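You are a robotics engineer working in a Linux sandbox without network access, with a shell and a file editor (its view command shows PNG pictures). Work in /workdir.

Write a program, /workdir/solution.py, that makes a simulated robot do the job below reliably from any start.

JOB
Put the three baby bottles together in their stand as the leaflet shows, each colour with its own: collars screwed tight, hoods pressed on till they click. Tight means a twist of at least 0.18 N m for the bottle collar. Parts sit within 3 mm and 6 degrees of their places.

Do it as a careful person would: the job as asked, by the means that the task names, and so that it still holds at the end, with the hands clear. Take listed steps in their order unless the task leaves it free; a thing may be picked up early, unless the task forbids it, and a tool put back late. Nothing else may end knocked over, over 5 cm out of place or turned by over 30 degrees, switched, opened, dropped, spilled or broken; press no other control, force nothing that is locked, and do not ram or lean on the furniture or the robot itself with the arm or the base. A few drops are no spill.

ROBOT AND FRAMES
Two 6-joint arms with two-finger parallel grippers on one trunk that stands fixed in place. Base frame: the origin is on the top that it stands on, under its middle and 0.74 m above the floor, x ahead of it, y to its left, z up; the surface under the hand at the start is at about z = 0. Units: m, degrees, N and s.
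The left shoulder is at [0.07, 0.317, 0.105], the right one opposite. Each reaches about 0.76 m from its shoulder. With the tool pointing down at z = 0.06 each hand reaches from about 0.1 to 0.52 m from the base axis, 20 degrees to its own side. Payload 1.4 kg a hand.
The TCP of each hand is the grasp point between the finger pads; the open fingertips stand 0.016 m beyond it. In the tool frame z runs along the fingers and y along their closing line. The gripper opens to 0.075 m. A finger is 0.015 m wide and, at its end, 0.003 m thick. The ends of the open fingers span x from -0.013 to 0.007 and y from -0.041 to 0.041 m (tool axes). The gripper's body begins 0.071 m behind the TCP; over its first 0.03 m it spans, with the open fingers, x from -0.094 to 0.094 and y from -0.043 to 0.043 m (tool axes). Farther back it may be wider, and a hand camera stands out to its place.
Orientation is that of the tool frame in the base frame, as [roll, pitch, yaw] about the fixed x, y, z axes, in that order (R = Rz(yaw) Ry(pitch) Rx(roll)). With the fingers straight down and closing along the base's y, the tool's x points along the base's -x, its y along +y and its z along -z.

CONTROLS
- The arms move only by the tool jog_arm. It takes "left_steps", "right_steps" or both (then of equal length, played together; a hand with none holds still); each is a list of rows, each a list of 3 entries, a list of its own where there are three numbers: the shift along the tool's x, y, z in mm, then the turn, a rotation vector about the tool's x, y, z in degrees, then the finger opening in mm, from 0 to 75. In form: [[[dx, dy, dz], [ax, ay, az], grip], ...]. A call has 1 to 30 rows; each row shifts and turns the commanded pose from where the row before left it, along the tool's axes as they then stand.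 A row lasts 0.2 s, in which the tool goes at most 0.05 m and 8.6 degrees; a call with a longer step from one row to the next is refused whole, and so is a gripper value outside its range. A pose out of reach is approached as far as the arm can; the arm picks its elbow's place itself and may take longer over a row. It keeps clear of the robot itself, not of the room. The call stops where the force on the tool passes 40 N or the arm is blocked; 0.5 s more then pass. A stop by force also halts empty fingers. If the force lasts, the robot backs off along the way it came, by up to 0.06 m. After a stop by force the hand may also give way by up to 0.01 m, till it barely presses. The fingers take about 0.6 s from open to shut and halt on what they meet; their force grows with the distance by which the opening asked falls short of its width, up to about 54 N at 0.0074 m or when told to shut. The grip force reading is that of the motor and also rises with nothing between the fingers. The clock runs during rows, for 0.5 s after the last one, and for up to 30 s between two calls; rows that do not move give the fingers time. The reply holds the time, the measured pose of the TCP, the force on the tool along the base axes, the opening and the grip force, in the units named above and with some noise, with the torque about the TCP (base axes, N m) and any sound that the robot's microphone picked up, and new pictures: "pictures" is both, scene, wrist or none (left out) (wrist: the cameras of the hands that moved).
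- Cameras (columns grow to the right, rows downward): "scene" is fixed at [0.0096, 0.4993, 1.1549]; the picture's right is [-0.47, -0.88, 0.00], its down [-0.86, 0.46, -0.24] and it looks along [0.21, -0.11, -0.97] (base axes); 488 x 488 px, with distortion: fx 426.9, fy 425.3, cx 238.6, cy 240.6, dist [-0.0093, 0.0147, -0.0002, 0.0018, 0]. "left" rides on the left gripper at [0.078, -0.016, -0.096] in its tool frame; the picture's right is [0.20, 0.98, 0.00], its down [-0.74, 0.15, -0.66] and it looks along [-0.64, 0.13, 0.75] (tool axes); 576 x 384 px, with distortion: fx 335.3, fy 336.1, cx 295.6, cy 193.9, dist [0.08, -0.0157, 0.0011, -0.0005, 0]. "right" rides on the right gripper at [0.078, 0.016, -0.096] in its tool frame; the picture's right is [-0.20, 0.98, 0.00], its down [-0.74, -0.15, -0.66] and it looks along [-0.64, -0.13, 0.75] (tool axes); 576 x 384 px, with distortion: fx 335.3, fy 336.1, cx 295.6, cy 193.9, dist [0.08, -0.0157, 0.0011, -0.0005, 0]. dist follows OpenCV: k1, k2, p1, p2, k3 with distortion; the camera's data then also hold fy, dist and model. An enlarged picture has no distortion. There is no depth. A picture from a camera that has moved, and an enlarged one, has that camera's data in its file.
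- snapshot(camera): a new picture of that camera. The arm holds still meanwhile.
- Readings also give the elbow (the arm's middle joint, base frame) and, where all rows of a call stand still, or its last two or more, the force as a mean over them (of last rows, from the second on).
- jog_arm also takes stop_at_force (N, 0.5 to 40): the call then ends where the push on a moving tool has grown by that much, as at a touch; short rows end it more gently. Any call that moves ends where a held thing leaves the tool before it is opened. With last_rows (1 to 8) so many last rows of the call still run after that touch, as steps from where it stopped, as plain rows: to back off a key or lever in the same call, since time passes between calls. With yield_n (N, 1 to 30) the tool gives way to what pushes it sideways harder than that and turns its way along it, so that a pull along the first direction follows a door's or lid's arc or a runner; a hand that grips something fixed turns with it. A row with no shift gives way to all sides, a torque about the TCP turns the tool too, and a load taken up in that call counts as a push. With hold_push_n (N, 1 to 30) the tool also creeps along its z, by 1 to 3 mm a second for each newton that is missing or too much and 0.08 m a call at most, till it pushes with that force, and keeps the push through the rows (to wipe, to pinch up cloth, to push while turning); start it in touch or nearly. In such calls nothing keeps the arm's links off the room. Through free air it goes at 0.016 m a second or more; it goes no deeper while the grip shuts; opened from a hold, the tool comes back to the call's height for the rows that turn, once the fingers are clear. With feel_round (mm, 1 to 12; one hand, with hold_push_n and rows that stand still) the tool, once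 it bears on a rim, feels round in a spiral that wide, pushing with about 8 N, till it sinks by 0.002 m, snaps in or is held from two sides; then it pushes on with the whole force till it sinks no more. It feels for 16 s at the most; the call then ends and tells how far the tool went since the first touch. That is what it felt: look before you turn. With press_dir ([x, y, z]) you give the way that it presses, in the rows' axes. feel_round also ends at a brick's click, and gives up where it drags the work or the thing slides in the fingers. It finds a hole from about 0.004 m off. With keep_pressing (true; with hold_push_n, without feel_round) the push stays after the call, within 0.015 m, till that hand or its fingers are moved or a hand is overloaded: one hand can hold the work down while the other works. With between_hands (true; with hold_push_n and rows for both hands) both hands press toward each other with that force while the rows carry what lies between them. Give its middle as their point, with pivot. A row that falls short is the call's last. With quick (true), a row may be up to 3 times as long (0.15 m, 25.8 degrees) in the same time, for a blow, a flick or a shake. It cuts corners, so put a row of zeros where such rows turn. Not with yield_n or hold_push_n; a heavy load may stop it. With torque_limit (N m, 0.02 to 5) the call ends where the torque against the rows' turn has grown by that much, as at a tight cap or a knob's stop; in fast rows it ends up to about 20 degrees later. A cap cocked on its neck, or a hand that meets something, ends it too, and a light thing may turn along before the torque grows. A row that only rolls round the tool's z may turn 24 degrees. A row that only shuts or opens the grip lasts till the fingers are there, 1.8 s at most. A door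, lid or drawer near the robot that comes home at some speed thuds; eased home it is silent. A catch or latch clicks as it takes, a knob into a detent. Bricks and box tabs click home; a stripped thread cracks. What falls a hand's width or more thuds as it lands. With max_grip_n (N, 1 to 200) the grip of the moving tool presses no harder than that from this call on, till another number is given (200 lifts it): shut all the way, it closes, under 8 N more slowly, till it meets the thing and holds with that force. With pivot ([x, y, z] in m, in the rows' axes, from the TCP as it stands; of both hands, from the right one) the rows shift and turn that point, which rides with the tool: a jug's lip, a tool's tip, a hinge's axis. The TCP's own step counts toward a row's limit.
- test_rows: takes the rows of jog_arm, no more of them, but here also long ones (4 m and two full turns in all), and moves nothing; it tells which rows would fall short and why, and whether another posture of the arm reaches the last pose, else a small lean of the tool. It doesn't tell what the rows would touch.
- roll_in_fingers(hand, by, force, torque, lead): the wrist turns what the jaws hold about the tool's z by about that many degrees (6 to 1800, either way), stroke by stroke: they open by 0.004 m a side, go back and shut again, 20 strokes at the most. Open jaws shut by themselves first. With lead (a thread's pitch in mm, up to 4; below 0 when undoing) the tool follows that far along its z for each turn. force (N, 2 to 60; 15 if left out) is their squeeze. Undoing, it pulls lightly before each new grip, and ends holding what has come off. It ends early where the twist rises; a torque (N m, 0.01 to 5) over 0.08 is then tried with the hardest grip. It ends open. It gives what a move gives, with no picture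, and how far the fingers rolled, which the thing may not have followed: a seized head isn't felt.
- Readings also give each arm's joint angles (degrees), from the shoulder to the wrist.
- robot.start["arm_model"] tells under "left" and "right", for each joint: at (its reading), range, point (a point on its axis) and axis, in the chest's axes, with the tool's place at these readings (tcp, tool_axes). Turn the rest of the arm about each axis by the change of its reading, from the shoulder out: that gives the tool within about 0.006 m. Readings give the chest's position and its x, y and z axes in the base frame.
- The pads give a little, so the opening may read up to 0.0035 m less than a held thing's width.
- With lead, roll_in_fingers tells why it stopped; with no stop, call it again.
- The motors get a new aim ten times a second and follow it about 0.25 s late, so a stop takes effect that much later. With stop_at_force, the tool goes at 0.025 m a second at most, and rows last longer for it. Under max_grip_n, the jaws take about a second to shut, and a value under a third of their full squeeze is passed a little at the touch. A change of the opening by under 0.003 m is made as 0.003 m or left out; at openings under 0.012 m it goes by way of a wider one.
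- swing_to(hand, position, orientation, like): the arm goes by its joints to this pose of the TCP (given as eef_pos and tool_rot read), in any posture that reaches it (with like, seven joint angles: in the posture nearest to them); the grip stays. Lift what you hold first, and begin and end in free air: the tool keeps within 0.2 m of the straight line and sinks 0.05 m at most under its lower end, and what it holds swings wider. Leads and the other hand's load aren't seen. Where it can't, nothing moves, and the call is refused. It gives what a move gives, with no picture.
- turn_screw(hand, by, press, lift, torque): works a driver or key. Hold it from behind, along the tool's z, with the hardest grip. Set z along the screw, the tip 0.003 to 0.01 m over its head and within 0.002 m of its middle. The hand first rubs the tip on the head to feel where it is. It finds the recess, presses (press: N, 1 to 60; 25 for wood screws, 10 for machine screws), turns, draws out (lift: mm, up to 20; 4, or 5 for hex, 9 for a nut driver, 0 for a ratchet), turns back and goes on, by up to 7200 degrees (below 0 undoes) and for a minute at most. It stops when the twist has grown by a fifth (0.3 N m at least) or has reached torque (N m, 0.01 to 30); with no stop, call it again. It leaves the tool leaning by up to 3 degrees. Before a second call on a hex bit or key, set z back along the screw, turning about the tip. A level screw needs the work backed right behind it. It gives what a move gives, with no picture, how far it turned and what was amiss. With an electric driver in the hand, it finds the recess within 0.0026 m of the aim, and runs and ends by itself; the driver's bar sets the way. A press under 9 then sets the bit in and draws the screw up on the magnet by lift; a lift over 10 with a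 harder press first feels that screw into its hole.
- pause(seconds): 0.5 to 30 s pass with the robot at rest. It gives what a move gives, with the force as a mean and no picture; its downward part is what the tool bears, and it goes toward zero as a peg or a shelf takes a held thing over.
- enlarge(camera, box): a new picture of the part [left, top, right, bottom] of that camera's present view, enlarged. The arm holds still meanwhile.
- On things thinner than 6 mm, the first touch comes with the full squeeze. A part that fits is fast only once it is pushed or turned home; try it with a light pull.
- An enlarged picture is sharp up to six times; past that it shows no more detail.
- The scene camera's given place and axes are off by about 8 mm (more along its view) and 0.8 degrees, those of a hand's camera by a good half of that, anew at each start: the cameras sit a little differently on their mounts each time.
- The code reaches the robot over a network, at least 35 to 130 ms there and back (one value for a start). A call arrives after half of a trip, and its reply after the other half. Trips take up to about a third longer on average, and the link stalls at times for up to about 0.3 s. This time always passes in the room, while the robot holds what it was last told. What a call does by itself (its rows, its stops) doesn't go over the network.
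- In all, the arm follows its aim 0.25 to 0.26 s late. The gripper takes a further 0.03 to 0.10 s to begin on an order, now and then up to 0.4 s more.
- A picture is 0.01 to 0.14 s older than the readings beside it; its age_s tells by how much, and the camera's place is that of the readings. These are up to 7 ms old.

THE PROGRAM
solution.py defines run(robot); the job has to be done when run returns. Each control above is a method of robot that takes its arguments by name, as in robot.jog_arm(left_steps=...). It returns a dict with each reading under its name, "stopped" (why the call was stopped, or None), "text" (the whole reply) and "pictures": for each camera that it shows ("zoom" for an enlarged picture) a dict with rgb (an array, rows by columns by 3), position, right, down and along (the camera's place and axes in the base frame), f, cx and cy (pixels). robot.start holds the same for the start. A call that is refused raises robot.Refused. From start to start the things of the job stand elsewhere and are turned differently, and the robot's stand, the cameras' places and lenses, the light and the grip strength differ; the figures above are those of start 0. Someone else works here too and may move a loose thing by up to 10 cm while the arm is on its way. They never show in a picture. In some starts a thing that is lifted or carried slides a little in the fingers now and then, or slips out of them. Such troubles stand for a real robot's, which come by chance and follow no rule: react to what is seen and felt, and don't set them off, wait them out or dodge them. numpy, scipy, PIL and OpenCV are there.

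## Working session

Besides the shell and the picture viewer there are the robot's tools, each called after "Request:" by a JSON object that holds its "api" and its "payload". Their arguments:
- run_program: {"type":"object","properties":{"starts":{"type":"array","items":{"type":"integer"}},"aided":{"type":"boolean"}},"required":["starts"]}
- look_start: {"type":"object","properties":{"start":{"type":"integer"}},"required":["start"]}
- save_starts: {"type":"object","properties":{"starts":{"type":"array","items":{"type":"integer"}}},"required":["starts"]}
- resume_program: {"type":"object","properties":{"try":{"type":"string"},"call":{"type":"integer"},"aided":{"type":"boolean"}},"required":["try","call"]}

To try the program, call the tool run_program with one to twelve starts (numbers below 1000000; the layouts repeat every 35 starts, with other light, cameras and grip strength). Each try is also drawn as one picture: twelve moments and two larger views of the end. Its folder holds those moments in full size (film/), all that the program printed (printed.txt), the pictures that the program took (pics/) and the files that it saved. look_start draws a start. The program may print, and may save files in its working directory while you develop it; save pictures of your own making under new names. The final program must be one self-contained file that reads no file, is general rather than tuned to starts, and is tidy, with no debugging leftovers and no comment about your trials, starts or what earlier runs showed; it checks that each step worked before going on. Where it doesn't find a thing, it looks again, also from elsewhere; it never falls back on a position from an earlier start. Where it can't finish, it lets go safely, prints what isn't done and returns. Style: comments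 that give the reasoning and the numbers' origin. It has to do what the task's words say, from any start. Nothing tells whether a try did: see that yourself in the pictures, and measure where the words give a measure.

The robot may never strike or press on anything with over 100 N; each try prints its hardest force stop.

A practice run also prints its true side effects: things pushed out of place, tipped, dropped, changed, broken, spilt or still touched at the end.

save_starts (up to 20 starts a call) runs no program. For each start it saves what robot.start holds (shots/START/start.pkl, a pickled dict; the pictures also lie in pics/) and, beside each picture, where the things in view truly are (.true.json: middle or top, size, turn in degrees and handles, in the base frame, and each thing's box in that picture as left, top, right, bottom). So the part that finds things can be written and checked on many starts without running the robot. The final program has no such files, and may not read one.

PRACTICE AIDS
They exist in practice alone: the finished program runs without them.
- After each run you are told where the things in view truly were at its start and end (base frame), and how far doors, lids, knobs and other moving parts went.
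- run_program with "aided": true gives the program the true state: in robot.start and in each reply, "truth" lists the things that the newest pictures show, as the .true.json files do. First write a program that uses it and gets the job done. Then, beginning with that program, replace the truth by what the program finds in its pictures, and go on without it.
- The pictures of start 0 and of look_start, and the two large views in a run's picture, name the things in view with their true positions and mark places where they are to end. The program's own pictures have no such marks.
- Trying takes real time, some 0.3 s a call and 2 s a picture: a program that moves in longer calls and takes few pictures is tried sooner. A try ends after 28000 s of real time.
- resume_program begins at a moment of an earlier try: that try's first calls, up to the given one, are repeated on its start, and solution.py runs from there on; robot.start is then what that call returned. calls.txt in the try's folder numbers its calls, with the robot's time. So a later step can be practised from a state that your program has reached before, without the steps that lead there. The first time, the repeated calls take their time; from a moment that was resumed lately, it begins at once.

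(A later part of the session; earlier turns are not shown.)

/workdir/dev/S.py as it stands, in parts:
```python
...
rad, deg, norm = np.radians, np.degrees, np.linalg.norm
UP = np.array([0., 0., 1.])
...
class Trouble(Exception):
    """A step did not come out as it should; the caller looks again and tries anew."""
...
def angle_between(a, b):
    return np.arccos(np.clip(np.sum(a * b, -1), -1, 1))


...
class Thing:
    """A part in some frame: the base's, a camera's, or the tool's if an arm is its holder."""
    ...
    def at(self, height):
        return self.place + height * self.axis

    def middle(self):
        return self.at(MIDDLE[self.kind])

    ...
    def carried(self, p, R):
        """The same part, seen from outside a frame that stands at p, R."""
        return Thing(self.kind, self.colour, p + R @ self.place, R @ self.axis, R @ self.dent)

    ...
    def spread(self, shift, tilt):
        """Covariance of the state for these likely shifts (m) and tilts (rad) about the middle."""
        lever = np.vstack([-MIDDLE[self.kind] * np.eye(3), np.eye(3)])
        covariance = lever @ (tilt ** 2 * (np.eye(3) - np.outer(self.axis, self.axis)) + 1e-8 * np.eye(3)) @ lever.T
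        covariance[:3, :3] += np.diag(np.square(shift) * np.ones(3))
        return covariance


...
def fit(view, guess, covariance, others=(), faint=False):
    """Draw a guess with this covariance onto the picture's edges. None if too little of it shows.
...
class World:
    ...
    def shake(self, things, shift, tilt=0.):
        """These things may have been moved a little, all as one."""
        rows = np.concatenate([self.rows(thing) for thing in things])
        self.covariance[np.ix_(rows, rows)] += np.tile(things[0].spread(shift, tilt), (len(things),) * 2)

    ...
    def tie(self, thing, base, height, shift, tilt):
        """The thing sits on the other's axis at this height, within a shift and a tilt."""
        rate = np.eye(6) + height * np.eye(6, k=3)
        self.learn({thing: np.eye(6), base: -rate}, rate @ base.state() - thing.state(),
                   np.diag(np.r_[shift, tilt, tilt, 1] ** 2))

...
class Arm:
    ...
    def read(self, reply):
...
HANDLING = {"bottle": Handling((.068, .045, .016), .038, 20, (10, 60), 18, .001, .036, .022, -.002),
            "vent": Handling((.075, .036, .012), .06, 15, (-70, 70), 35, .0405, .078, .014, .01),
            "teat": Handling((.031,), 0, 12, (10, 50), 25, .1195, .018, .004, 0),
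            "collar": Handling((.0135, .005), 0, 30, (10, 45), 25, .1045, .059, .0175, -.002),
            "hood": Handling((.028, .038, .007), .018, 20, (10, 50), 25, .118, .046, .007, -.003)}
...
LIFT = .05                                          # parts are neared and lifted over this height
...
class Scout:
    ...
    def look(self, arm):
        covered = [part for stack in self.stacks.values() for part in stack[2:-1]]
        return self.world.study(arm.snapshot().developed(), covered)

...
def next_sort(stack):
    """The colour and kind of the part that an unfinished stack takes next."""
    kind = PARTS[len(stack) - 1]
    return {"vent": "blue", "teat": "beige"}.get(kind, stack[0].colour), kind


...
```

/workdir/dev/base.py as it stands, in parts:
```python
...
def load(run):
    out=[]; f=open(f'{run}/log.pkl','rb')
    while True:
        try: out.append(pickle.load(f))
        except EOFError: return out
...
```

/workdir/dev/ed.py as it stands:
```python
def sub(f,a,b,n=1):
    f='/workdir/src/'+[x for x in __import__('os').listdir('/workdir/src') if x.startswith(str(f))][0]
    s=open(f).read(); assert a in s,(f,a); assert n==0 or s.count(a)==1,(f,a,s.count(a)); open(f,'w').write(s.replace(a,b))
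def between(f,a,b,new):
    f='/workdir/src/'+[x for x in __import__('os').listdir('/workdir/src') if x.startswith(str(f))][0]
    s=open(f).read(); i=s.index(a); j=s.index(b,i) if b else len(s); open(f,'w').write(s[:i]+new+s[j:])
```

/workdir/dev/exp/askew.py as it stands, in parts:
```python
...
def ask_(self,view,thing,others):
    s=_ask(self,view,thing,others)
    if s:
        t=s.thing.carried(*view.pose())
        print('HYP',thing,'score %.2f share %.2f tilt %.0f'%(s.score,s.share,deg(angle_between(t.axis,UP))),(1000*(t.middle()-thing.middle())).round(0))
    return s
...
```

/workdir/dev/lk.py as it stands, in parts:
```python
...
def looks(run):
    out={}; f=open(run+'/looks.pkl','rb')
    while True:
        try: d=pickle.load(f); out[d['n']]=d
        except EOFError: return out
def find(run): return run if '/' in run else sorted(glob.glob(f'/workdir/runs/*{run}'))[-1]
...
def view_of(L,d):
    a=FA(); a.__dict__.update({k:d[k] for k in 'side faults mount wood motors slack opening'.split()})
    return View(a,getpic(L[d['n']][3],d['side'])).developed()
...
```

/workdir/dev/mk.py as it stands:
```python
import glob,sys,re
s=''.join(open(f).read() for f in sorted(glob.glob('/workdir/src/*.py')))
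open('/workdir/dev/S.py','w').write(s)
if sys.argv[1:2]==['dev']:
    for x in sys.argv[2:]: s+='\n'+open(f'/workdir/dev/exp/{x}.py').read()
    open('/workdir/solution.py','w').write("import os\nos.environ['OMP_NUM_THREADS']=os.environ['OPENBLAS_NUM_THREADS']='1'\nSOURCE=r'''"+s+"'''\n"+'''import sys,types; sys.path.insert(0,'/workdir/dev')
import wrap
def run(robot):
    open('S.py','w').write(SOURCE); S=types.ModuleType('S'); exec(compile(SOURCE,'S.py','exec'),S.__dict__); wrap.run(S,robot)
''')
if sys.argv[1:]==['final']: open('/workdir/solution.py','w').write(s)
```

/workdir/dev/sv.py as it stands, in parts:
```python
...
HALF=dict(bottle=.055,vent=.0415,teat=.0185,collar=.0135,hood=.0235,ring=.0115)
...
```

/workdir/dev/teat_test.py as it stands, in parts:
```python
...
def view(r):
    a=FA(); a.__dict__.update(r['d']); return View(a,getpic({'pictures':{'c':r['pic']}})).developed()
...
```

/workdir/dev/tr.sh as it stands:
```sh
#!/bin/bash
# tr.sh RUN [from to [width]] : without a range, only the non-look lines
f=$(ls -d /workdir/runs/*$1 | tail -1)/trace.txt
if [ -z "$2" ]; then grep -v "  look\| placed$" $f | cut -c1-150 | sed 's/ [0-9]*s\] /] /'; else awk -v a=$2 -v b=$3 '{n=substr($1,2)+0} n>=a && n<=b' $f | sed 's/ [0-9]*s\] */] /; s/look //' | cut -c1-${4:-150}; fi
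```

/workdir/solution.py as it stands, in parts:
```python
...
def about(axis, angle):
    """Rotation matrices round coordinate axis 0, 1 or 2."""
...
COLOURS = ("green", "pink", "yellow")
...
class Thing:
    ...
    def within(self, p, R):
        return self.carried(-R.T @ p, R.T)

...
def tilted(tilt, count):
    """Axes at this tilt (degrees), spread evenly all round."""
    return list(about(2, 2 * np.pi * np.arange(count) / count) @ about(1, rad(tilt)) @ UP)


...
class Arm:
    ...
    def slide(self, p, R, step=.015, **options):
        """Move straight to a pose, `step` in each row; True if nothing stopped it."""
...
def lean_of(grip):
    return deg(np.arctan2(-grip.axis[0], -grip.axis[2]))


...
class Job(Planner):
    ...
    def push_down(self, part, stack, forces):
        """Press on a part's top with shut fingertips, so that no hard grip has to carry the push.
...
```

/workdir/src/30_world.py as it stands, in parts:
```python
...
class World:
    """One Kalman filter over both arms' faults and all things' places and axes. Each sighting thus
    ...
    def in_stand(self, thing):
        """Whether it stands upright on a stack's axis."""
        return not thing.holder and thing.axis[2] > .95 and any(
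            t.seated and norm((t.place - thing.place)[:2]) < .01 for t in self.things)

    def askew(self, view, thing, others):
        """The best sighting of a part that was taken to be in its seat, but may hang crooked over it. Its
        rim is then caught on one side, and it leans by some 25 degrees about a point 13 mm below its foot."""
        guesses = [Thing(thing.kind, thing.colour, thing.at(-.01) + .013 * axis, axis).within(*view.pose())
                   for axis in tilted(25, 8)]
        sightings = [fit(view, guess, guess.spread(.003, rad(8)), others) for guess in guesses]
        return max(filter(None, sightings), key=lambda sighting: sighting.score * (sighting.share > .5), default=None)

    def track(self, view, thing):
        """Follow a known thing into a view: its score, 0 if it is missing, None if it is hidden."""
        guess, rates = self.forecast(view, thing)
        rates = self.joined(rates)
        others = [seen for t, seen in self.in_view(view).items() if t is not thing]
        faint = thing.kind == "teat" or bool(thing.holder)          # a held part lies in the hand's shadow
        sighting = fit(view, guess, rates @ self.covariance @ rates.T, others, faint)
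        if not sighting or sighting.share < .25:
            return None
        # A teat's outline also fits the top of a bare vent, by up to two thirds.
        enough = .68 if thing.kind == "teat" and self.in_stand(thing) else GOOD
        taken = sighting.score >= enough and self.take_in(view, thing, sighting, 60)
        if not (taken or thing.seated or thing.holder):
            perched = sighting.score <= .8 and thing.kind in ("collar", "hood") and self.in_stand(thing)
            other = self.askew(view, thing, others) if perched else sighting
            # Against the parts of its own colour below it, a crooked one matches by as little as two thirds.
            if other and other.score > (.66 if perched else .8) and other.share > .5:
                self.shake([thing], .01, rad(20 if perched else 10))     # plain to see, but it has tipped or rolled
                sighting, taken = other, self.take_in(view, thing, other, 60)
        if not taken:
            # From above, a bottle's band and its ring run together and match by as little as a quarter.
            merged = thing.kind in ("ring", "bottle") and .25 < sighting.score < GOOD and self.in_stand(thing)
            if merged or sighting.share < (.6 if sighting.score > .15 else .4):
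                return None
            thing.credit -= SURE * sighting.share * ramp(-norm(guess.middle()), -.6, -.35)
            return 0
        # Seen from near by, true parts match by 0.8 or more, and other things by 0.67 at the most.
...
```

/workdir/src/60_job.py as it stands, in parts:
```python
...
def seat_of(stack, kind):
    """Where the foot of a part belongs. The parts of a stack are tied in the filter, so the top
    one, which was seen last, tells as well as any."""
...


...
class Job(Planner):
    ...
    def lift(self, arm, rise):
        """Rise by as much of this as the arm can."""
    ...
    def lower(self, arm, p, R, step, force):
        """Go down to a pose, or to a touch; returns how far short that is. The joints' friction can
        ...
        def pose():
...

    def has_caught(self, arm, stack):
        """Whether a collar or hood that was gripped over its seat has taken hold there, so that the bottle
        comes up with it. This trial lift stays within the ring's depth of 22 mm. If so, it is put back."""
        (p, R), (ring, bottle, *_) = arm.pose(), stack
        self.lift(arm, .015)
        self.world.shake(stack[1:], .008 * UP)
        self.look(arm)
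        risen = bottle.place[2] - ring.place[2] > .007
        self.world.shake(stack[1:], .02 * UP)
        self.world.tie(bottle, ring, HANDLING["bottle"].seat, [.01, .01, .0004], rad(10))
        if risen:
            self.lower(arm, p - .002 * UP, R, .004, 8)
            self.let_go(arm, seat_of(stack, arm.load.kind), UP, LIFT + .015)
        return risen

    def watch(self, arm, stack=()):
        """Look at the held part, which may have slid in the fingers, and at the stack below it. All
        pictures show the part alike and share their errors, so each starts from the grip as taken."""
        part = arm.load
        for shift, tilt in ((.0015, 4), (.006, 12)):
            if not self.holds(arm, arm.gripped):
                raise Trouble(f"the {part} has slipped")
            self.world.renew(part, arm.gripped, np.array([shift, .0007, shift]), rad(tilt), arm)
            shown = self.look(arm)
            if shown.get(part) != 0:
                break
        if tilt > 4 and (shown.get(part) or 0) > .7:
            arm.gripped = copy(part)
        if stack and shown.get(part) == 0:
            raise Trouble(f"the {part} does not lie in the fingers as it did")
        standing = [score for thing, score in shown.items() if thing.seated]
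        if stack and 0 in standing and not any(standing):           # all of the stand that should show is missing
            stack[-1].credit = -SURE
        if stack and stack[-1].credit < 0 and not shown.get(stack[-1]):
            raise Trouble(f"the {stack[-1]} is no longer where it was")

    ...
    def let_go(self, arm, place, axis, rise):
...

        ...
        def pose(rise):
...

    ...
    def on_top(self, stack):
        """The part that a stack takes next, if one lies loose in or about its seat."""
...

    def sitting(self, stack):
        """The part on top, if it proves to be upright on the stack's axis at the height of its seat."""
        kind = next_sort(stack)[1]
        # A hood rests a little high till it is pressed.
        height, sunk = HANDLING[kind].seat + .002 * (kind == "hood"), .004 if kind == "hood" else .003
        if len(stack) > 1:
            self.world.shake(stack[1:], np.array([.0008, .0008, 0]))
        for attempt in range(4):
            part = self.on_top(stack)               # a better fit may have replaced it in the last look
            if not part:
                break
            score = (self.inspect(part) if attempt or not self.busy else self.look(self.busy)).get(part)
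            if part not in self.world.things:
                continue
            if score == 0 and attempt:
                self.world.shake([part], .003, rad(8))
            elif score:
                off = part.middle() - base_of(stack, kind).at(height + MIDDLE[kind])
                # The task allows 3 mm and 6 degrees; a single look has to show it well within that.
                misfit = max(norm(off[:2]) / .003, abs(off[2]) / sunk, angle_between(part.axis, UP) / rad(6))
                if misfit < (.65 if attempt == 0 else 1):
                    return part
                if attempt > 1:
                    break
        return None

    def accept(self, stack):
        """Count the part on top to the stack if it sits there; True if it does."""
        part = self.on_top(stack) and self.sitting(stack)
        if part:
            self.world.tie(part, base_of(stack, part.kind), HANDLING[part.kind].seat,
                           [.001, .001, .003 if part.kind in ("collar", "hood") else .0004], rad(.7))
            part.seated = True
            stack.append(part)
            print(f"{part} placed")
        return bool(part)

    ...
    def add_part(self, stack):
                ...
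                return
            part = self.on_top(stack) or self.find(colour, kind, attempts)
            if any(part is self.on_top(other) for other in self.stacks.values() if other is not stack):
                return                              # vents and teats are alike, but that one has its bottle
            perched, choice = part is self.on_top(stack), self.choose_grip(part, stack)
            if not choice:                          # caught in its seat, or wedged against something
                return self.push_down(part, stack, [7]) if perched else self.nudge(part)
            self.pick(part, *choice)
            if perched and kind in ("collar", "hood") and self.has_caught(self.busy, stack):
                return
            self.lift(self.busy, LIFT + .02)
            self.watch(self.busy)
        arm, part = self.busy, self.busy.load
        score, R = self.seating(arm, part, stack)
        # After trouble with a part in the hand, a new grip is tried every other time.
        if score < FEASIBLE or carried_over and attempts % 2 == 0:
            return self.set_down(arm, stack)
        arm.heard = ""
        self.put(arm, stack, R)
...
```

View /workdir/v/a.png

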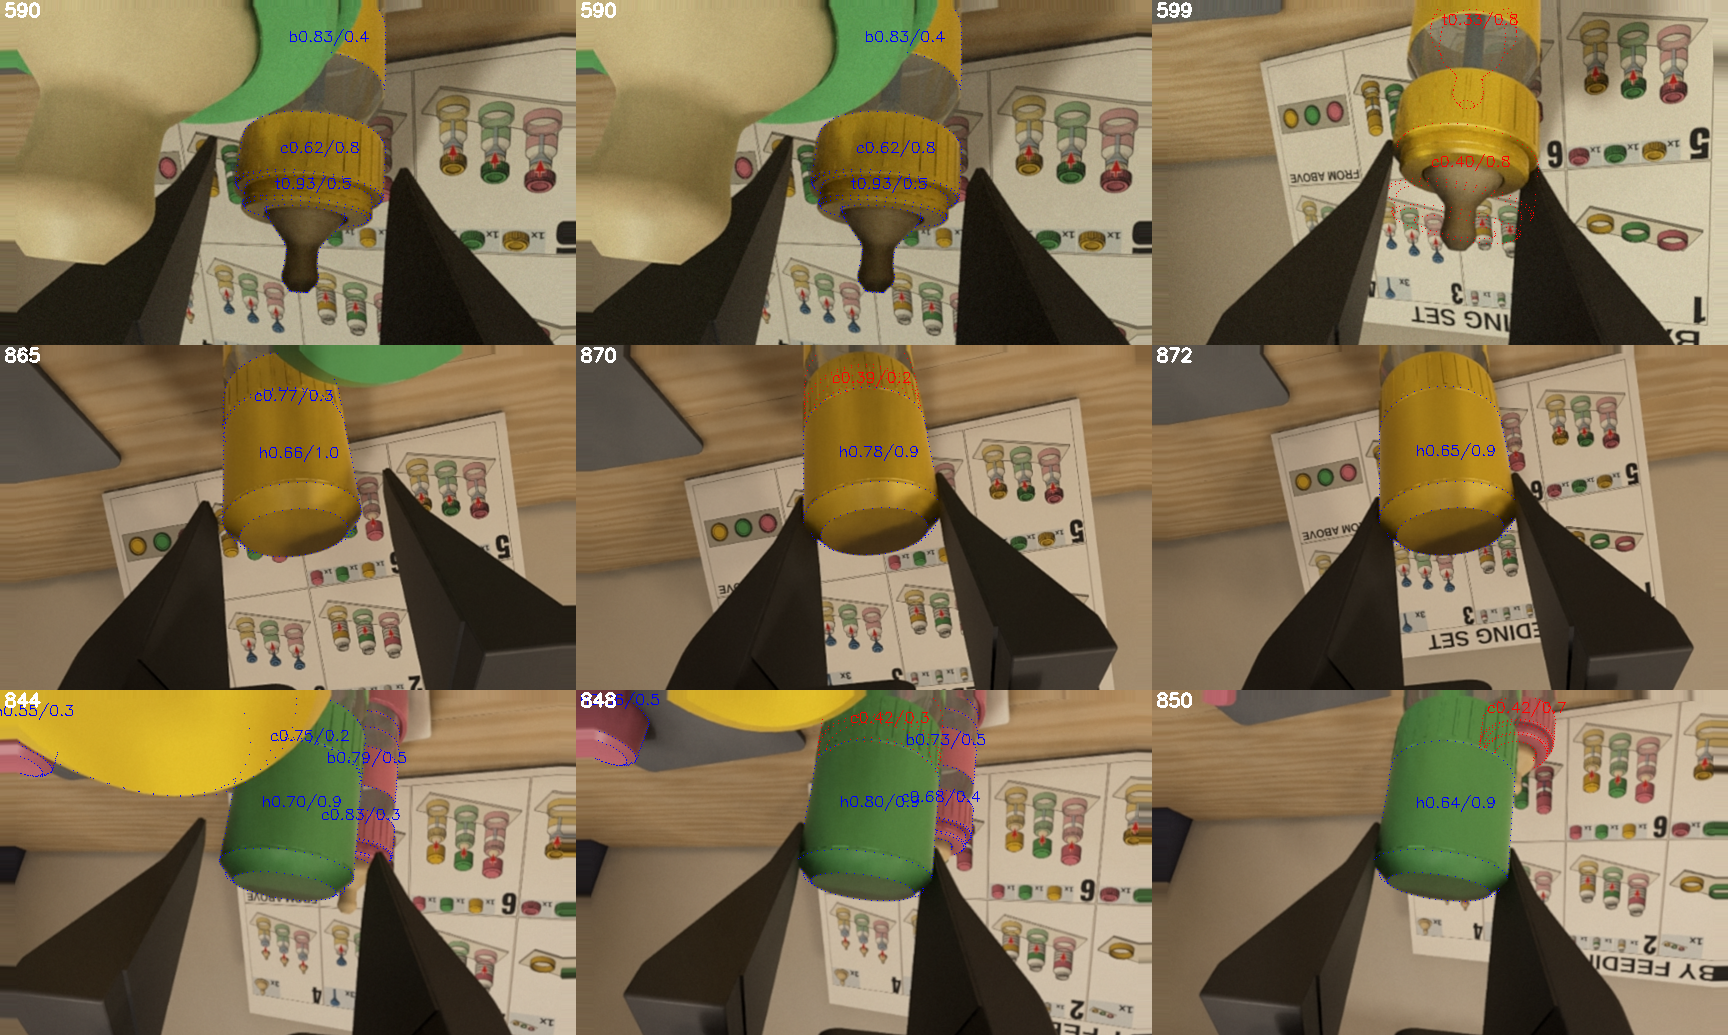

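```bash
cd /workdir && python3 - <<'E'
import sys,re; sys.path.insert(0,'dev')
from ed import *
s=open('src/60_job.py').read()
a=s.index('    def has_caught'); b=s.index('    def watch')
s=s[:a]+'''    def try_lift(self, arm, stack):
        """A collar that is gripped over its seat may have caught the thread, and the bottle would come up
        with it. So it first rises by less than the ring's 22 mm, and goes back unless it is seen to be free."""
        (p, R), (ring, bottle, *_), collar = arm.pose(), stack, arm.load
        self.lift(arm, .015)
        self.world.shake(stack[1:], .008 * UP)
        shown = self.look(arm)
        free = shown.get(collar) and shown.get(bottle) and bottle.place[2] - ring.place[2] < .007
        self.world.shake(stack[1:], .02 * UP)
        self.world.tie(bottle, ring, HANDLING["bottle"].seat, [.01, .01, .0004], rad(10))
        if not free:
            self.lower(arm, p - .002 * UP, R, .004, 8)
            self.let_go(arm, seat_of(stack, "collar"), UP, LIFT + .015)
            raise Trouble(f"the {collar} does not come off its bottle")

'''+s[b:]
open('src/60_job.py','w').write(s)
sub('60','''            if perched and kind in ("collar", "hood") and self.has_caught(self.busy, stack):
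                return
''','''            if perched and kind == "collar":
                self.try_lift(self.busy, stack)
''')
sub('60','''        part = self.on_top(stack) and self.sitting(stack)
        if part:
''','''        part = self.on_top(stack)
        if part and str(part) not in self.fast:     # a hood that has clicked needs no other proof
            part = self.sitting(stack)
        if part:
''')
E
grep -h has_caught runs/061_start*/trace.txt | grep "c\*" | cut -c1-200; sh dev/tr.sh 061_start63 100 215 200 | grep -v survey; sh dev/tr.sh 061_start63 776 800 200
```

```text
[515 887s]   look l  has_caught<hc_ gc*89/8 e(-3.1,-0.1,0.6) t1/0 yc64/4 gb66/10 bt94/6 e(-2.2,-0.2,0.3) t1/0
[552 1021s]   look l  has_caught<hc_ yc*87/8 e(-1.6,-0.5,-1.6) t2/0 gh96/6 gc84/6 yb84/9 bt93/6 e(-0.6,-1.6,-1.9) t2/0
[435 779s]   look r  has_caught<hc_ gc*88/8 e(-1.5,-0.7,0.4) t1/0 yc39/3? gb79/10 bt91/6 e(-0.5,0.3,0.2) t1/0
[527 926s]   look r  has_caught<hc_ gc*85/8 e(-1.6,-0.6,0.2) t1/0 yr81/6 pc87/4 yc80/7 yb78/10 gb73/10 bt93/5 e(-1.6,-1.0,0.1) t1/0
[519 849s]   look l  has_caught<hc_ yc*86/8 e(-0.6,-0.6,0.3) t1/0 gr86/6 pr90/4 gh93/10 ph85/6 yh94/10 gc81/6 pc79/5 pb87/6 yb71/10 gb77/10 bt92/5 e(-0.3,-1.2,0.1) t1/0
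[596 1081s]   look l  has_caught<hc_ yc*40/8! e(1.8,-0.3,14.9) t1/1 yb75/4 bt95/3 e(1.3,0.6,-1.6) t1/1
[485 818s]   look l  has_caught<hc_ gc*86/8 e(1.3,-0.1,-0.5) t19/20 yr93/5 pc80/3 yc90/5 gb67/10 yb87/9 bt93/4 e(-0.4,-0.7,0.9) t1/0 bt94/3
[508 859s]   look l  has_caught<hc_ yc*86/8 e(-0.1,-0.8,-1.3) t2/0 yb82/10 bt96/3 bt90/6 e(2.3,-0.4,-1.6) t1/0
[447 765s]   look l  has_caught<hc_ yc*89/8 e(-0.7,1.3,1.1) t1/0 gr96/3 yr84/3 ph97/9 gc76/3 yb68/10 gb81/5 bt92/6 e(0.5,0.3,0.8) t1/0
[106] l  inspect<find bv61/5 gb87/10 pb85/10
[106] grip green bottle [0.37 0.7  0.08] axis [ 0.01 -0.    1.  ] left lean 20 h 68 q [55. 42. 56. 62.  1.  3.] 0.3s
[108] l  check<pick gb16/9! +green bottle[0.37 0.71 0.09] -green bottle
[108] trouble: the green bottle is no longer where it was
[109] back_out [0.37 0.71 0.15]
[113] back_out [0.35 0.71 0.19]
[115] l  inspect<find bv93/6 bv93/10 bt84/10 pb78/10 gb37/4?
[115] grip pink bottle [0.25 0.71 0.08] axis [0.01 0.01 1.  ] left lean 20 h 68 q [68. 29. 77. 55.  0.  1.] 0.4s
[117] l  check<pick pb75/7 e(-0.8,0.4,0.8) t0/0 gb14/9! +green bottle[0.37 0.7  0.08] -green bottle
[120] l  check<pick pb93/10 e(-0.8,0.4,0.8) t0/0 gb99/5
[126] l  watch pb*94/9 e(-1.0,0.1,0.6) t0/0 gb90/9
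[126] put pink bottle lean 19 open 0.0512 q [-17.  -3. 116.  48.   1.   2.]
[128] l  watch<line_up pb*87/9 e(-0.8,-0.2,-0.4) t1/0
[130] l  watch<line_up pb*87/9 e(-1.3,-0.9,-0.7) t1/1
[132] l  watch<line_up pb*87/9 e(-1.0,-0.5,-0.9) t0/1 pr78/3
[134] l  watch<line_up pb*86/9 e(-0.1,-0.7,-1.4) t1/1 pr77/3
[135] l  watch<line_up pb*86/9 e(-0.0,-0.6,-1.5) t1/1 pr80/3
[137] l  watch<line_up pb*86/9 e(-0.4,-0.4,-1.2) t0/0 pr77/3
[139] let_go off [-1.43  0.13 -0.53] F [-3.2  0.2  4.9] 
[142] l  sitting<accept pb75/7 e(-1.4,0.3,-2.6) t5/0
[144] l  inspect<sitting gr82/10 pc85/3 pr75/4 gh95/5 pb73/10 e(-0.5,0.2,-1.1) t2/0
[144] sits True [-0.64 -0.11 -0.  ] tilt 2.0
[144] pink bottle placed
[146] l  inspect<find bv89/6 bv89/8 bt94/10 bt77/10 yb90/10 gb82/6
[146] grip yellow bottle [0.15 0.64 0.08] axis [0.01 0.   1.  ] left lean 10 h 68 q [79. 17. 93. 61. -1. -2.] 0.4s
[148] l  check<pick bv74/10 yb71/8 e(-0.4,0.6,1.0) t0/0
[151] l  check<pick bv75/9 yb84/10 e(-0.4,0.6,1.0) t0/0
[155] l  watch yb*95/9 e(0.6,0.3,0.6) t0/0 bv79/10
[155] put yellow bottle lean 10 open 0.0512 q [-42. -27. 132.  67.  -6. -40.]
[157] l  watch<line_up yb*97/9 e(-0.3,-1.0,-0.0) t0/0 pc86/10 yr81/3 bt86/3 bt89/10
[159] l  watch<line_up yb*92/9 e(0.3,-1.3,0.7) t1/1 pc86/10 yr75/4 bt88/10
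[161] l  watch<line_up yb*92/9 e(-0.1,-1.5,-0.1) t0/1 pc87/10 yr75/4 bt85/10
[163] l  watch<line_up yb*91/9 e(-0.2,-1.2,0.1) t0/1 pc86/10 yr70/4 bt88/10 pb64/3
[164] let_go off [-0.28  0.05 -0.26] F [-0.6  1.3  1.2] stopped in row 10 (left hand): the force on the to
[167] l  sitting<accept pc88/10 pr91/6 bt95/4 bt89/10 pb62/10 yb66/10 e(-0.1,-0.9,1.9) t2/0
[167] sits True [-1.16  0.22  1.78] tilt 1.6
[167] yellow bottle placed
[169] l  inspect<find bv66/3 bt93/4 gb86/10
[169] grip green bottle [0.37 0.7  0.08] axis [ 0.01 -0.    1.  ] left lean 20 h 68 q [54. 42. 56. 62.  1.  4.] 0.3s
[171] l  check<pick gb12/7! +green bottle[0.38 0.71 0.09] -green bottle
[171] trouble: the green bottle is no longer where it was
[172] back_out [0.37 0.7  0.14]
[177] back_out [0.36 0.7  0.19]
[179] l  inspect<find bv94/9 bt93/9 bt79/10 gb3/10! +green bottle[0.37 0.7  0.07] -green bottle
[181] l  inspect<find bv94/4 bv56/6 bt93/10 bt98/3 gb85/10
[181] grip green bottle [0.37 0.7  0.08] axis [ 0.01 -0.01  1.  ] left lean 20 h 68 q [54. 41. 58. 61. -1. -0.] 0.3s
[183] l  check<pick gb6/4! +green bottle[0.38 0.71 0.09] -green bottle
[183] trouble: the green bottle is no longer where it was
[184] back_out [0.37 0.71 0.15]
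[188] back_out [0.36 0.71 0.19]
[190] l  inspect<find bv93/3 bv92/8 bt87/10 bt90/10 bt92/5 gb12/10! +green bottle[0.37 0.7  0.07] -green bottle
[192] l  inspect<find gb89/10
[192] grip green bottle [0.37 0.7  0.08] axis [ 0.01 -0.    1.  ] left lean 20 h 68 q [54. 42. 57. 62.  0.  2.] 0.3s
[194] l  check<pick gb18/7! +green bottle[0.38 0.71 0.09] -green bottle
[194] trouble: the green bottle is no longer where it was
[195] back_out [0.37 0.7  0.14]
[199] back_out [0.36 0.7  0.2 ]
[201] l  inspect<find bv63/6 gb5/10! +green bottle[0.37 0.7  0.08] -green bottle
[203] l  inspect<find bt85/10 gb82/10
[203] grip green bottle [0.37 0.7  0.08] axis [ 0. -0.  1.] left lean 20 h 68 q [54. 41. 57. 61. -0. -1.] 0.4s
[205] l  check<pick gb88/9 e(0.6,1.6,0.4) t0/0
[209] l  check<pick gb92/10 e(0.1,1.4,-0.8) t0/0
[213] l  watch gb*95/9 e(2.7,4.3,1.9) t1/1
[213] put green bottle lean 20 open 0.0512 q [-32. -16. 126.  60. -18. -59.]
[215] l  watch<line_up gb*95/9 e(0.8,-0.9,-2.0) t0/0 pr82/3 bt92/10 pb67/4
[779] r  inspect<find pr86/4 ph91/10
[779] grip pink hood [ 0.28 -0.14  0.03] axis [0. 0. 1.] left lean 25 h 28 q [-66.  36.  77.  42.   0.   0.] 0.5s
[782] l  check<pick ph80/6 e(0.6,0.3,-3.3) t0/0
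[787] l  check<pick ph0/10! +pink hood[ 0.33 -0.09  0.03]
[791] trouble: the grip on the pink hood failed at 0 mm
[794] back_out [ 0.28 -0.13  0.03]
[795] back_out [ 0.28 -0.13  0.08]
[799] r  inspect<find gr86/6 pr92/6 yr79/6 yh88/10 gc81/5 pc92/4 e(-0.2,-0.3,-0.8) t1/0 gh84/10 pb84/9 yb55/5 gb74/10
[799] grip yellow hood [ 0.11 -0.06  0.03] axis [ 0.01 -0.    1.  ] right lean 45 h 38 q [ 57.  -2. 128.  59. -45. -97.] 0.5s
```

```bash
cd /workdir && python3 dev/lk.py 061_start63 106 108 171 179 183 205 -n 3; grep -c "no longer" runs/060_start63/trace.txt runs/051_start63/trace.txt; grep -m3 "no longer" runs/060_start63/trace.txt
```

```text
runs/060_start63/trace.txt:1
runs/051_start63/trace.txt:0
[106 230s] trouble: the green bottle is no longer where it was
```

View /workdir/v/a.png

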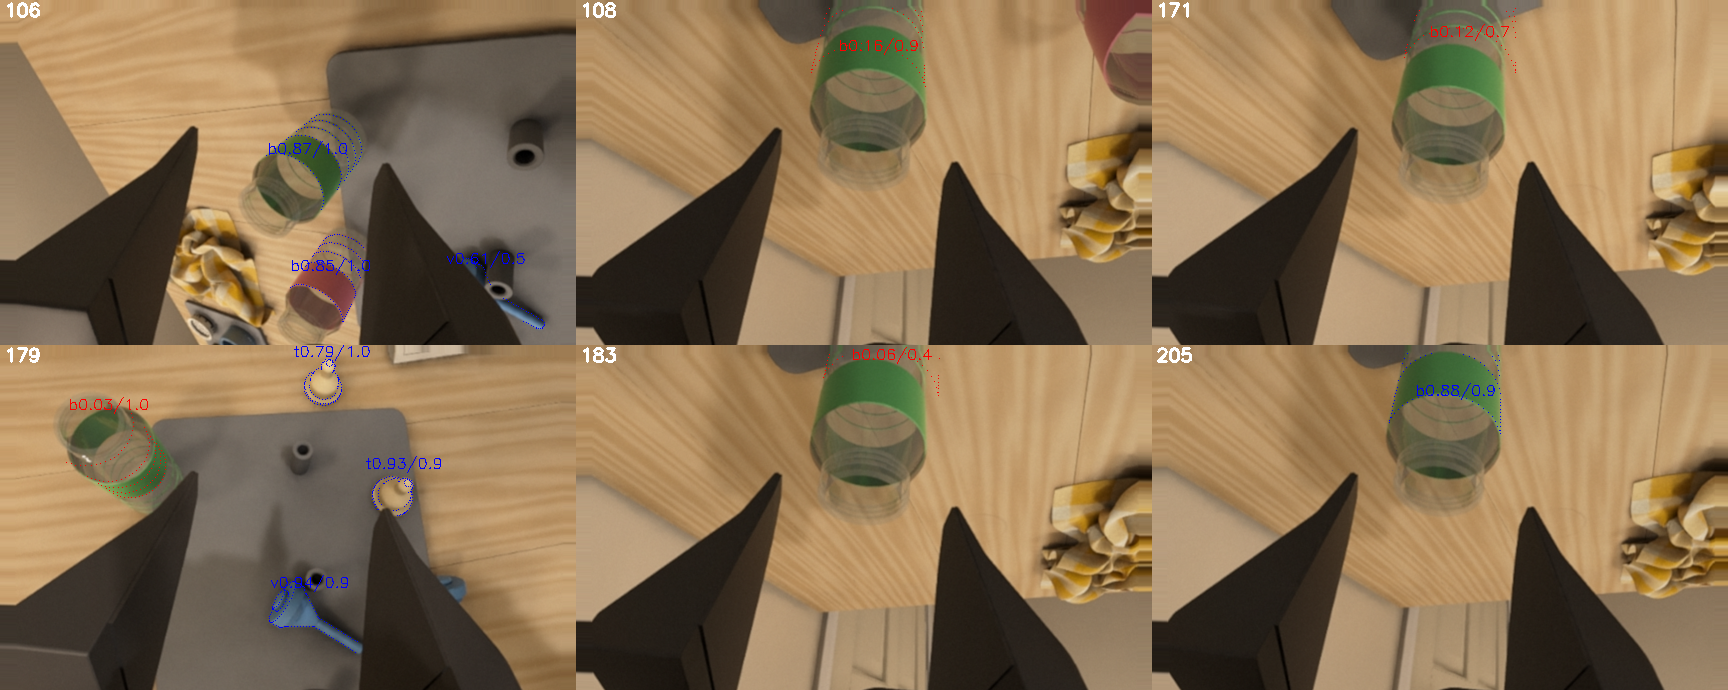

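```bash
cd /workdir && python3 dev/mk.py && cat > dev/t_wide.py <<'E'
import sys; sys.path.insert(0,'/workdir/dev')
from lk import *
for name in sys.argv[1:]:
    run=find(name); L=load(run); K=looks(run); cnt=0
    for n in sorted(K):
        d=K[n]; recs=[r for r in d['rec'] if r['fit'] and r['share']>=.25 and not(r['held'] or r['seated']) and r['score']<.5]
        if not recs or n>1000: continue
        v=view_of(L,d); P=v.pose()
        for r in recs:
            g=Thing(*r['guess']); cnt+=1
            s=fit(v,g,g.spread(.008,rad(4)),[Thing(*x) for x in r['others']],g.kind=='teat')
            if s and s.score>.75 and s.share>.5:
                t=s.thing.carried(*P); tr=[x for x in L[n][3].get('truth',[]) if x['name'].split()[-1]==t.kind]
                e=min([norm(np.array(x['centre'])-t.at(HALF[t.kind])) for x in tr],default=9)
                print(name,n,d['where'][:2],g,'%.2f -> %.2f/%.1f'%(r['score'],s.score,s.share),'moved %.0f mm %.0f deg'%(1000*norm(s.thing.middle()-g.middle()),deg(angle_between(s.thing.axis,g.axis))),'err %.0f'%(1000*e))
    print(name,'misses',cnt)
E
python3 dev/t_wide.py 061_start63 061_start60 061_start61 061_start62 060_start60 060_start61 060_start65 > /tmp/w1.txt & python3 dev/t_wide.py 061_start64 061_start65 061_start66 061_start2069 060_start63 060_start64 060_start2069 > /tmp/w2.txt; wait; cat /tmp/w1.txt /tmp/w2.txt
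```

```text
061_start63 108 ['check', 'pick'] green bottle 0.16 -> 0.89/1.0 moved 12 mm 1 deg err 14
061_start63 115 ['inspect', 'find'] green bottle 0.37 -> 0.86/0.6 moved 13 mm 1 deg err 2
061_start63 117 ['check', 'pick'] green bottle 0.14 -> 0.91/0.9 moved 14 mm 1 deg err 2
061_start63 171 ['check', 'pick'] green bottle 0.12 -> 0.89/1.0 moved 19 mm 3 deg err 20
061_start63 179 ['inspect', 'find'] green bottle 0.03 -> 0.78/1.0 moved 22 mm 3 deg err 6
061_start63 183 ['check', 'pick'] green bottle 0.06 -> 0.90/1.0 moved 18 mm 2 deg err 19
061_start63 190 ['inspect', 'find'] green bottle 0.12 -> 0.87/1.0 moved 19 mm 2 deg err 4
061_start63 194 ['check', 'pick'] green bottle 0.18 -> 0.90/1.0 moved 22 mm 3 deg err 22
061_start63 201 ['inspect', 'find'] green bottle 0.05 -> 0.88/1.0 moved 22 mm 2 deg err 2
061_start63 misses 23
061_start60 misses 14
061_start61 misses 11
061_start62 740 ['check', 'pick'] green hood 0.20 -> 0.86/0.8 moved 20 mm 2 deg err 16
061_start62 misses 15
060_start60 562 ['find', 'add_part'] pink hood 0.17 -> 0.86/0.8 moved 10 mm 1 deg err 6
060_start60 580 ['find', 'add_part'] yellow hood 0.04 -> 0.84/1.0 moved 29 mm 2 deg err 7
060_start60 misses 30
060_start61 misses 20
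060_start65 809 ['inspect', 'sitting'] green hood 0.35 -> 0.82/0.7 moved 15 mm 17 deg err 3
060_start65 misses 12
061_start64 misses 41
061_start65 misses 2
061_start66 10 ['g', 'g'] pink ring 0.03 -> 0.88/1.0 moved 40 mm 2 deg err 9000
061_start66 misses 5
061_start2069 misses 7
060_start63 106 ['check', 'pick'] green bottle 0.13 -> 0.90/1.0 moved 20 mm 2 deg err 21
060_start63 266 ['watch', 'line_up'] green hood 0.32 -> 0.95/1.0 moved 16 mm 0 deg err 9
060_start63 274 ['inspect', 'suppose'] yellow collar 0.10 -> 0.91/0.6 moved 18 mm 1 deg err 2
060_start63 279 ['find', 'add_part'] green collar 0.09 -> 0.78/0.8 moved 20 mm 1 deg err 1
060_start63 279 ['find', 'add_part'] pink hood 0.03 -> 0.88/1.0 moved 21 mm 0 deg err 1
060_start63 279 ['find', 'add_part'] green hood 0.07 -> 0.85/0.6 moved 16 mm 0 deg err 2
060_start63 281 ['inspect', 'find'] green hood 0.07 -> 0.88/0.7 moved 15 mm 0 deg err 6
060_start63 324 ['inspect', 'sitting'] yellow collar 0.43 -> 0.88/0.5 moved 18 mm 1 deg err 2
060_start63 498 ['inspect', 'find'] yellow hood 0.06 -> 0.88/1.0 moved 19 mm 0 deg err 4
060_start63 899 ['inspect', 'sitting'] yellow hood 0.46 -> 0.80/0.9 moved 12 mm 17 deg err 2
060_start63 misses 34
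060_start64 misses 12
060_start2069 206 ['find', 'add_part'] green bottle 0.02 -> 0.87/0.6 moved 38 mm 1 deg err 3
060_start2069 misses 4
```

```bash
cd /workdir && python3 - <<'E'
import sys,re; sys.path.insert(0,'dev')
from ed import *
s=open('src/30_world.py').read()
a=s.index('    def askew'); b=s.index('    def track')
s=s[:a]+'''    def nearby(self, view, thing, others):
        """A plain sighting of a loose part that has missed its forecast, if there is one. It may have rolled,
        or the arm may err more than was thought. Over its seat, a collar or hood may also hang crooked, by 25
        degrees about a point 13 mm below its foot; against parts of its own colour it then matches less well."""
        cases, plain = [(thing, .008, 4, .8)], []
        if thing.kind in ("collar", "hood") and self.in_stand(thing):
            cases += [(Thing(thing.kind, thing.colour, thing.at(-.01) + .013 * axis, axis), .003, 8, .66)
                      for axis in tilted(25, 8)]
        for pose, shift, tilt, enough in cases:
            guess = pose.within(*view.pose())
            sighting = fit(view, guess, guess.spread(shift, rad(tilt)), others, thing.kind == "teat")
            if sighting and sighting.score > enough and sighting.share > .5:
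                plain.append(sighting)
        return max(plain, key=lambda sighting: sighting.score, default=None)

'''+s[b:]
a=s.index('            perched = sighting.score'); b=s.index('                sighting, taken = other')
s=s[:a]+'''            other = sighting if sighting.score > .8 and sighting.share > .5 else self.nearby(view, thing, others)
            if other:
                self.shake([thing], .01, rad(15))
'''+s[b:]
open('src/30_world.py','w').write(s)
E
python3 dev/mk.py && sed -n '/def track/,/def follow/p' src/30_world.py && awk 'length>120{print FILENAME": "FNR": "length}' src/*.py
cat > dev/exp/doubt.py <<'E'
# one collar and one hood that sit well are doubted; others are let go off their seats' middle on purpose
_put=Job.put; _rng=np.random.default_rng(); _n=Counter(); _ask=World.nearby; _sit=Job.sitting; _hc=Job.try_lift
_order=list(_rng.permutation(COLOURS))
_doubt={('collar',_order[0]):1,('hood',_order[1]):1}
_times={('collar',_order[1]):1,('collar',_order[2]):1,('hood',_order[0]):1}
_deny=Counter()
def put_(self,arm,stack,R):
    key=arm.load.kind,stack[0].colour
    if _doubt.pop(key,0):
        part=arm.load; _put(self,arm,stack,R); _deny[key]=2
        if key[0]=='hood' and _rng.random()<.5: self.push_down(part,stack,(7,13,19,25,30)); print('PRECLICK',str(part) in self.fast)
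        print('DOUBT',key); return
    if _n[key]>=_times.get(key,0): return _put(self,arm,stack,R)
    def low(arm,p,R,step,force):
        _n[key]+=1
        d=about(2,_rng.uniform(0,6.3))[:,0]*_rng.uniform(*{'collar':(.0045,.007),'hood':(.005,.009)}[key[0]])
        print('ASKEW',key,(d*1000).round(1))
        arm.slide(arm.pose()[0]+d,R,.004)
        Job.lower(self,arm,p+d+(.004 if key[0]!='collar' else .014)*UP,R,step,4)
        return 0
    self.lower=low
    try: return _put(self,arm,stack,R)
    finally: del self.lower
def sit_(self,stack):
    key=next_sort(stack)[1],stack[0].colour; part=_sit(self,stack)
    if _deny[key]>0: _deny[key]-=1; return None
    return part
def hc_(self,arm,stack):
    tie=self.world.tie; z0=arm.pose()[0][2]
    def tie_(b,r,*a):
        tr=[x for x in arm.reply.get('truth',[]) if x['name'].endswith('bottle') and norm(np.array(x['centre'][:2])-b.place[:2])<.03]
        print('CAUGHT?',arm.load,'lean',round(lean_of(arm.load)),'lift %.1f'%(1000*(arm.pose()[0][2]-z0)),'true',[round(1000*x['centre'][2]-64,1) for x in tr]); return tie(b,r,*a)
    self.world.tie=tie_
    try: return _hc(self,arm,stack)
    finally: del self.world.tie
def ask_(self,view,thing,others):
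    s=_ask(self,view,thing,others)
    if s:
        t=s.thing.carried(*view.pose())
        print('HYP',thing,'score %.2f share %.2f tilt %.0f'%(s.score,s.share,deg(angle_between(t.axis,UP))),(1000*(t.middle()-thing.middle())).round(0))
    return s
Job.put=put_; World.nearby=ask_; Job.sitting=sit_; Job.try_lift=hc_
_os=Job.open_steps
def _open(self):
    s=_os(self)
    return [] if self.arms[0].robot.n>1500 else s
Job.open_steps=_open
E
python3 dev/mk.py dev doubt && python3 -c "
s=open('solution.py').read(); src=s.split(\"r'''\")[1].split(\"'''\")[0]; exec(compile(src,'S','exec'),{}); print('ok')"
```

```text
    def track(self, view, thing):
        """Follow a known thing into a view: its score, 0 if it is missing, None if it is hidden."""
        guess, rates = self.forecast(view, thing)
        rates = self.joined(rates)
        others = [seen for t, seen in self.in_view(view).items() if t is not thing]
        faint = thing.kind == "teat" or bool(thing.holder)          # a held part lies in the hand's shadow
        sighting = fit(view, guess, rates @ self.covariance @ rates.T, others, faint)
        if not sighting or sighting.share < .25:
            return None
        # A teat's outline also fits the top of a bare vent, by up to two thirds.
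        enough = .68 if thing.kind == "teat" and self.in_stand(thing) else GOOD
        taken = sighting.score >= enough and self.take_in(view, thing, sighting, 60)
        if not (taken or thing.seated or thing.holder):
            other = sighting if sighting.score > .8 and sighting.share > .5 else self.nearby(view, thing, others)
            if other:
                self.shake([thing], .01, rad(15))
                sighting, taken = other, self.take_in(view, thing, other, 60)
        if not taken:
            # From above, a bottle's band and its ring run together and match by as little as a quarter.
            merged = thing.kind in ("ring", "bottle") and .25 < sighting.score < GOOD and self.in_stand(thing)
            if merged or sighting.share < (.6 if sighting.score > .15 else .4):
                return None
            thing.credit -= SURE * sighting.share * ramp(-norm(guess.middle()), -.6, -.35)
            return 0
        # Seen from near by, true parts match by 0.8 or more, and other things by 0.67 at the most.
        thing.best = max(thing.best, sighting.score * min(sighting.share + .2, 1))
        proven = thing.best > .72 or thing.credit > SURE or thing.seated
        thing.credit = min(thing.credit + sighting.score * sighting.share, 1.9 * SURE if proven else SURE)
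        if self.two_faced(thing):
            twin = fit(view, sighting.thing.reversed(), sighting.covariance * 1e-6, others)
            thing.sense += (sighting.score - twin.score) * sighting.share if twin else 0
            if thing.sense < 0:
                thing.sense *= -1
                self.renew(thing, thing.reversed(), .003, rad(4))
        return sighting.score

    def follow(self, stacks, views):
ok
```

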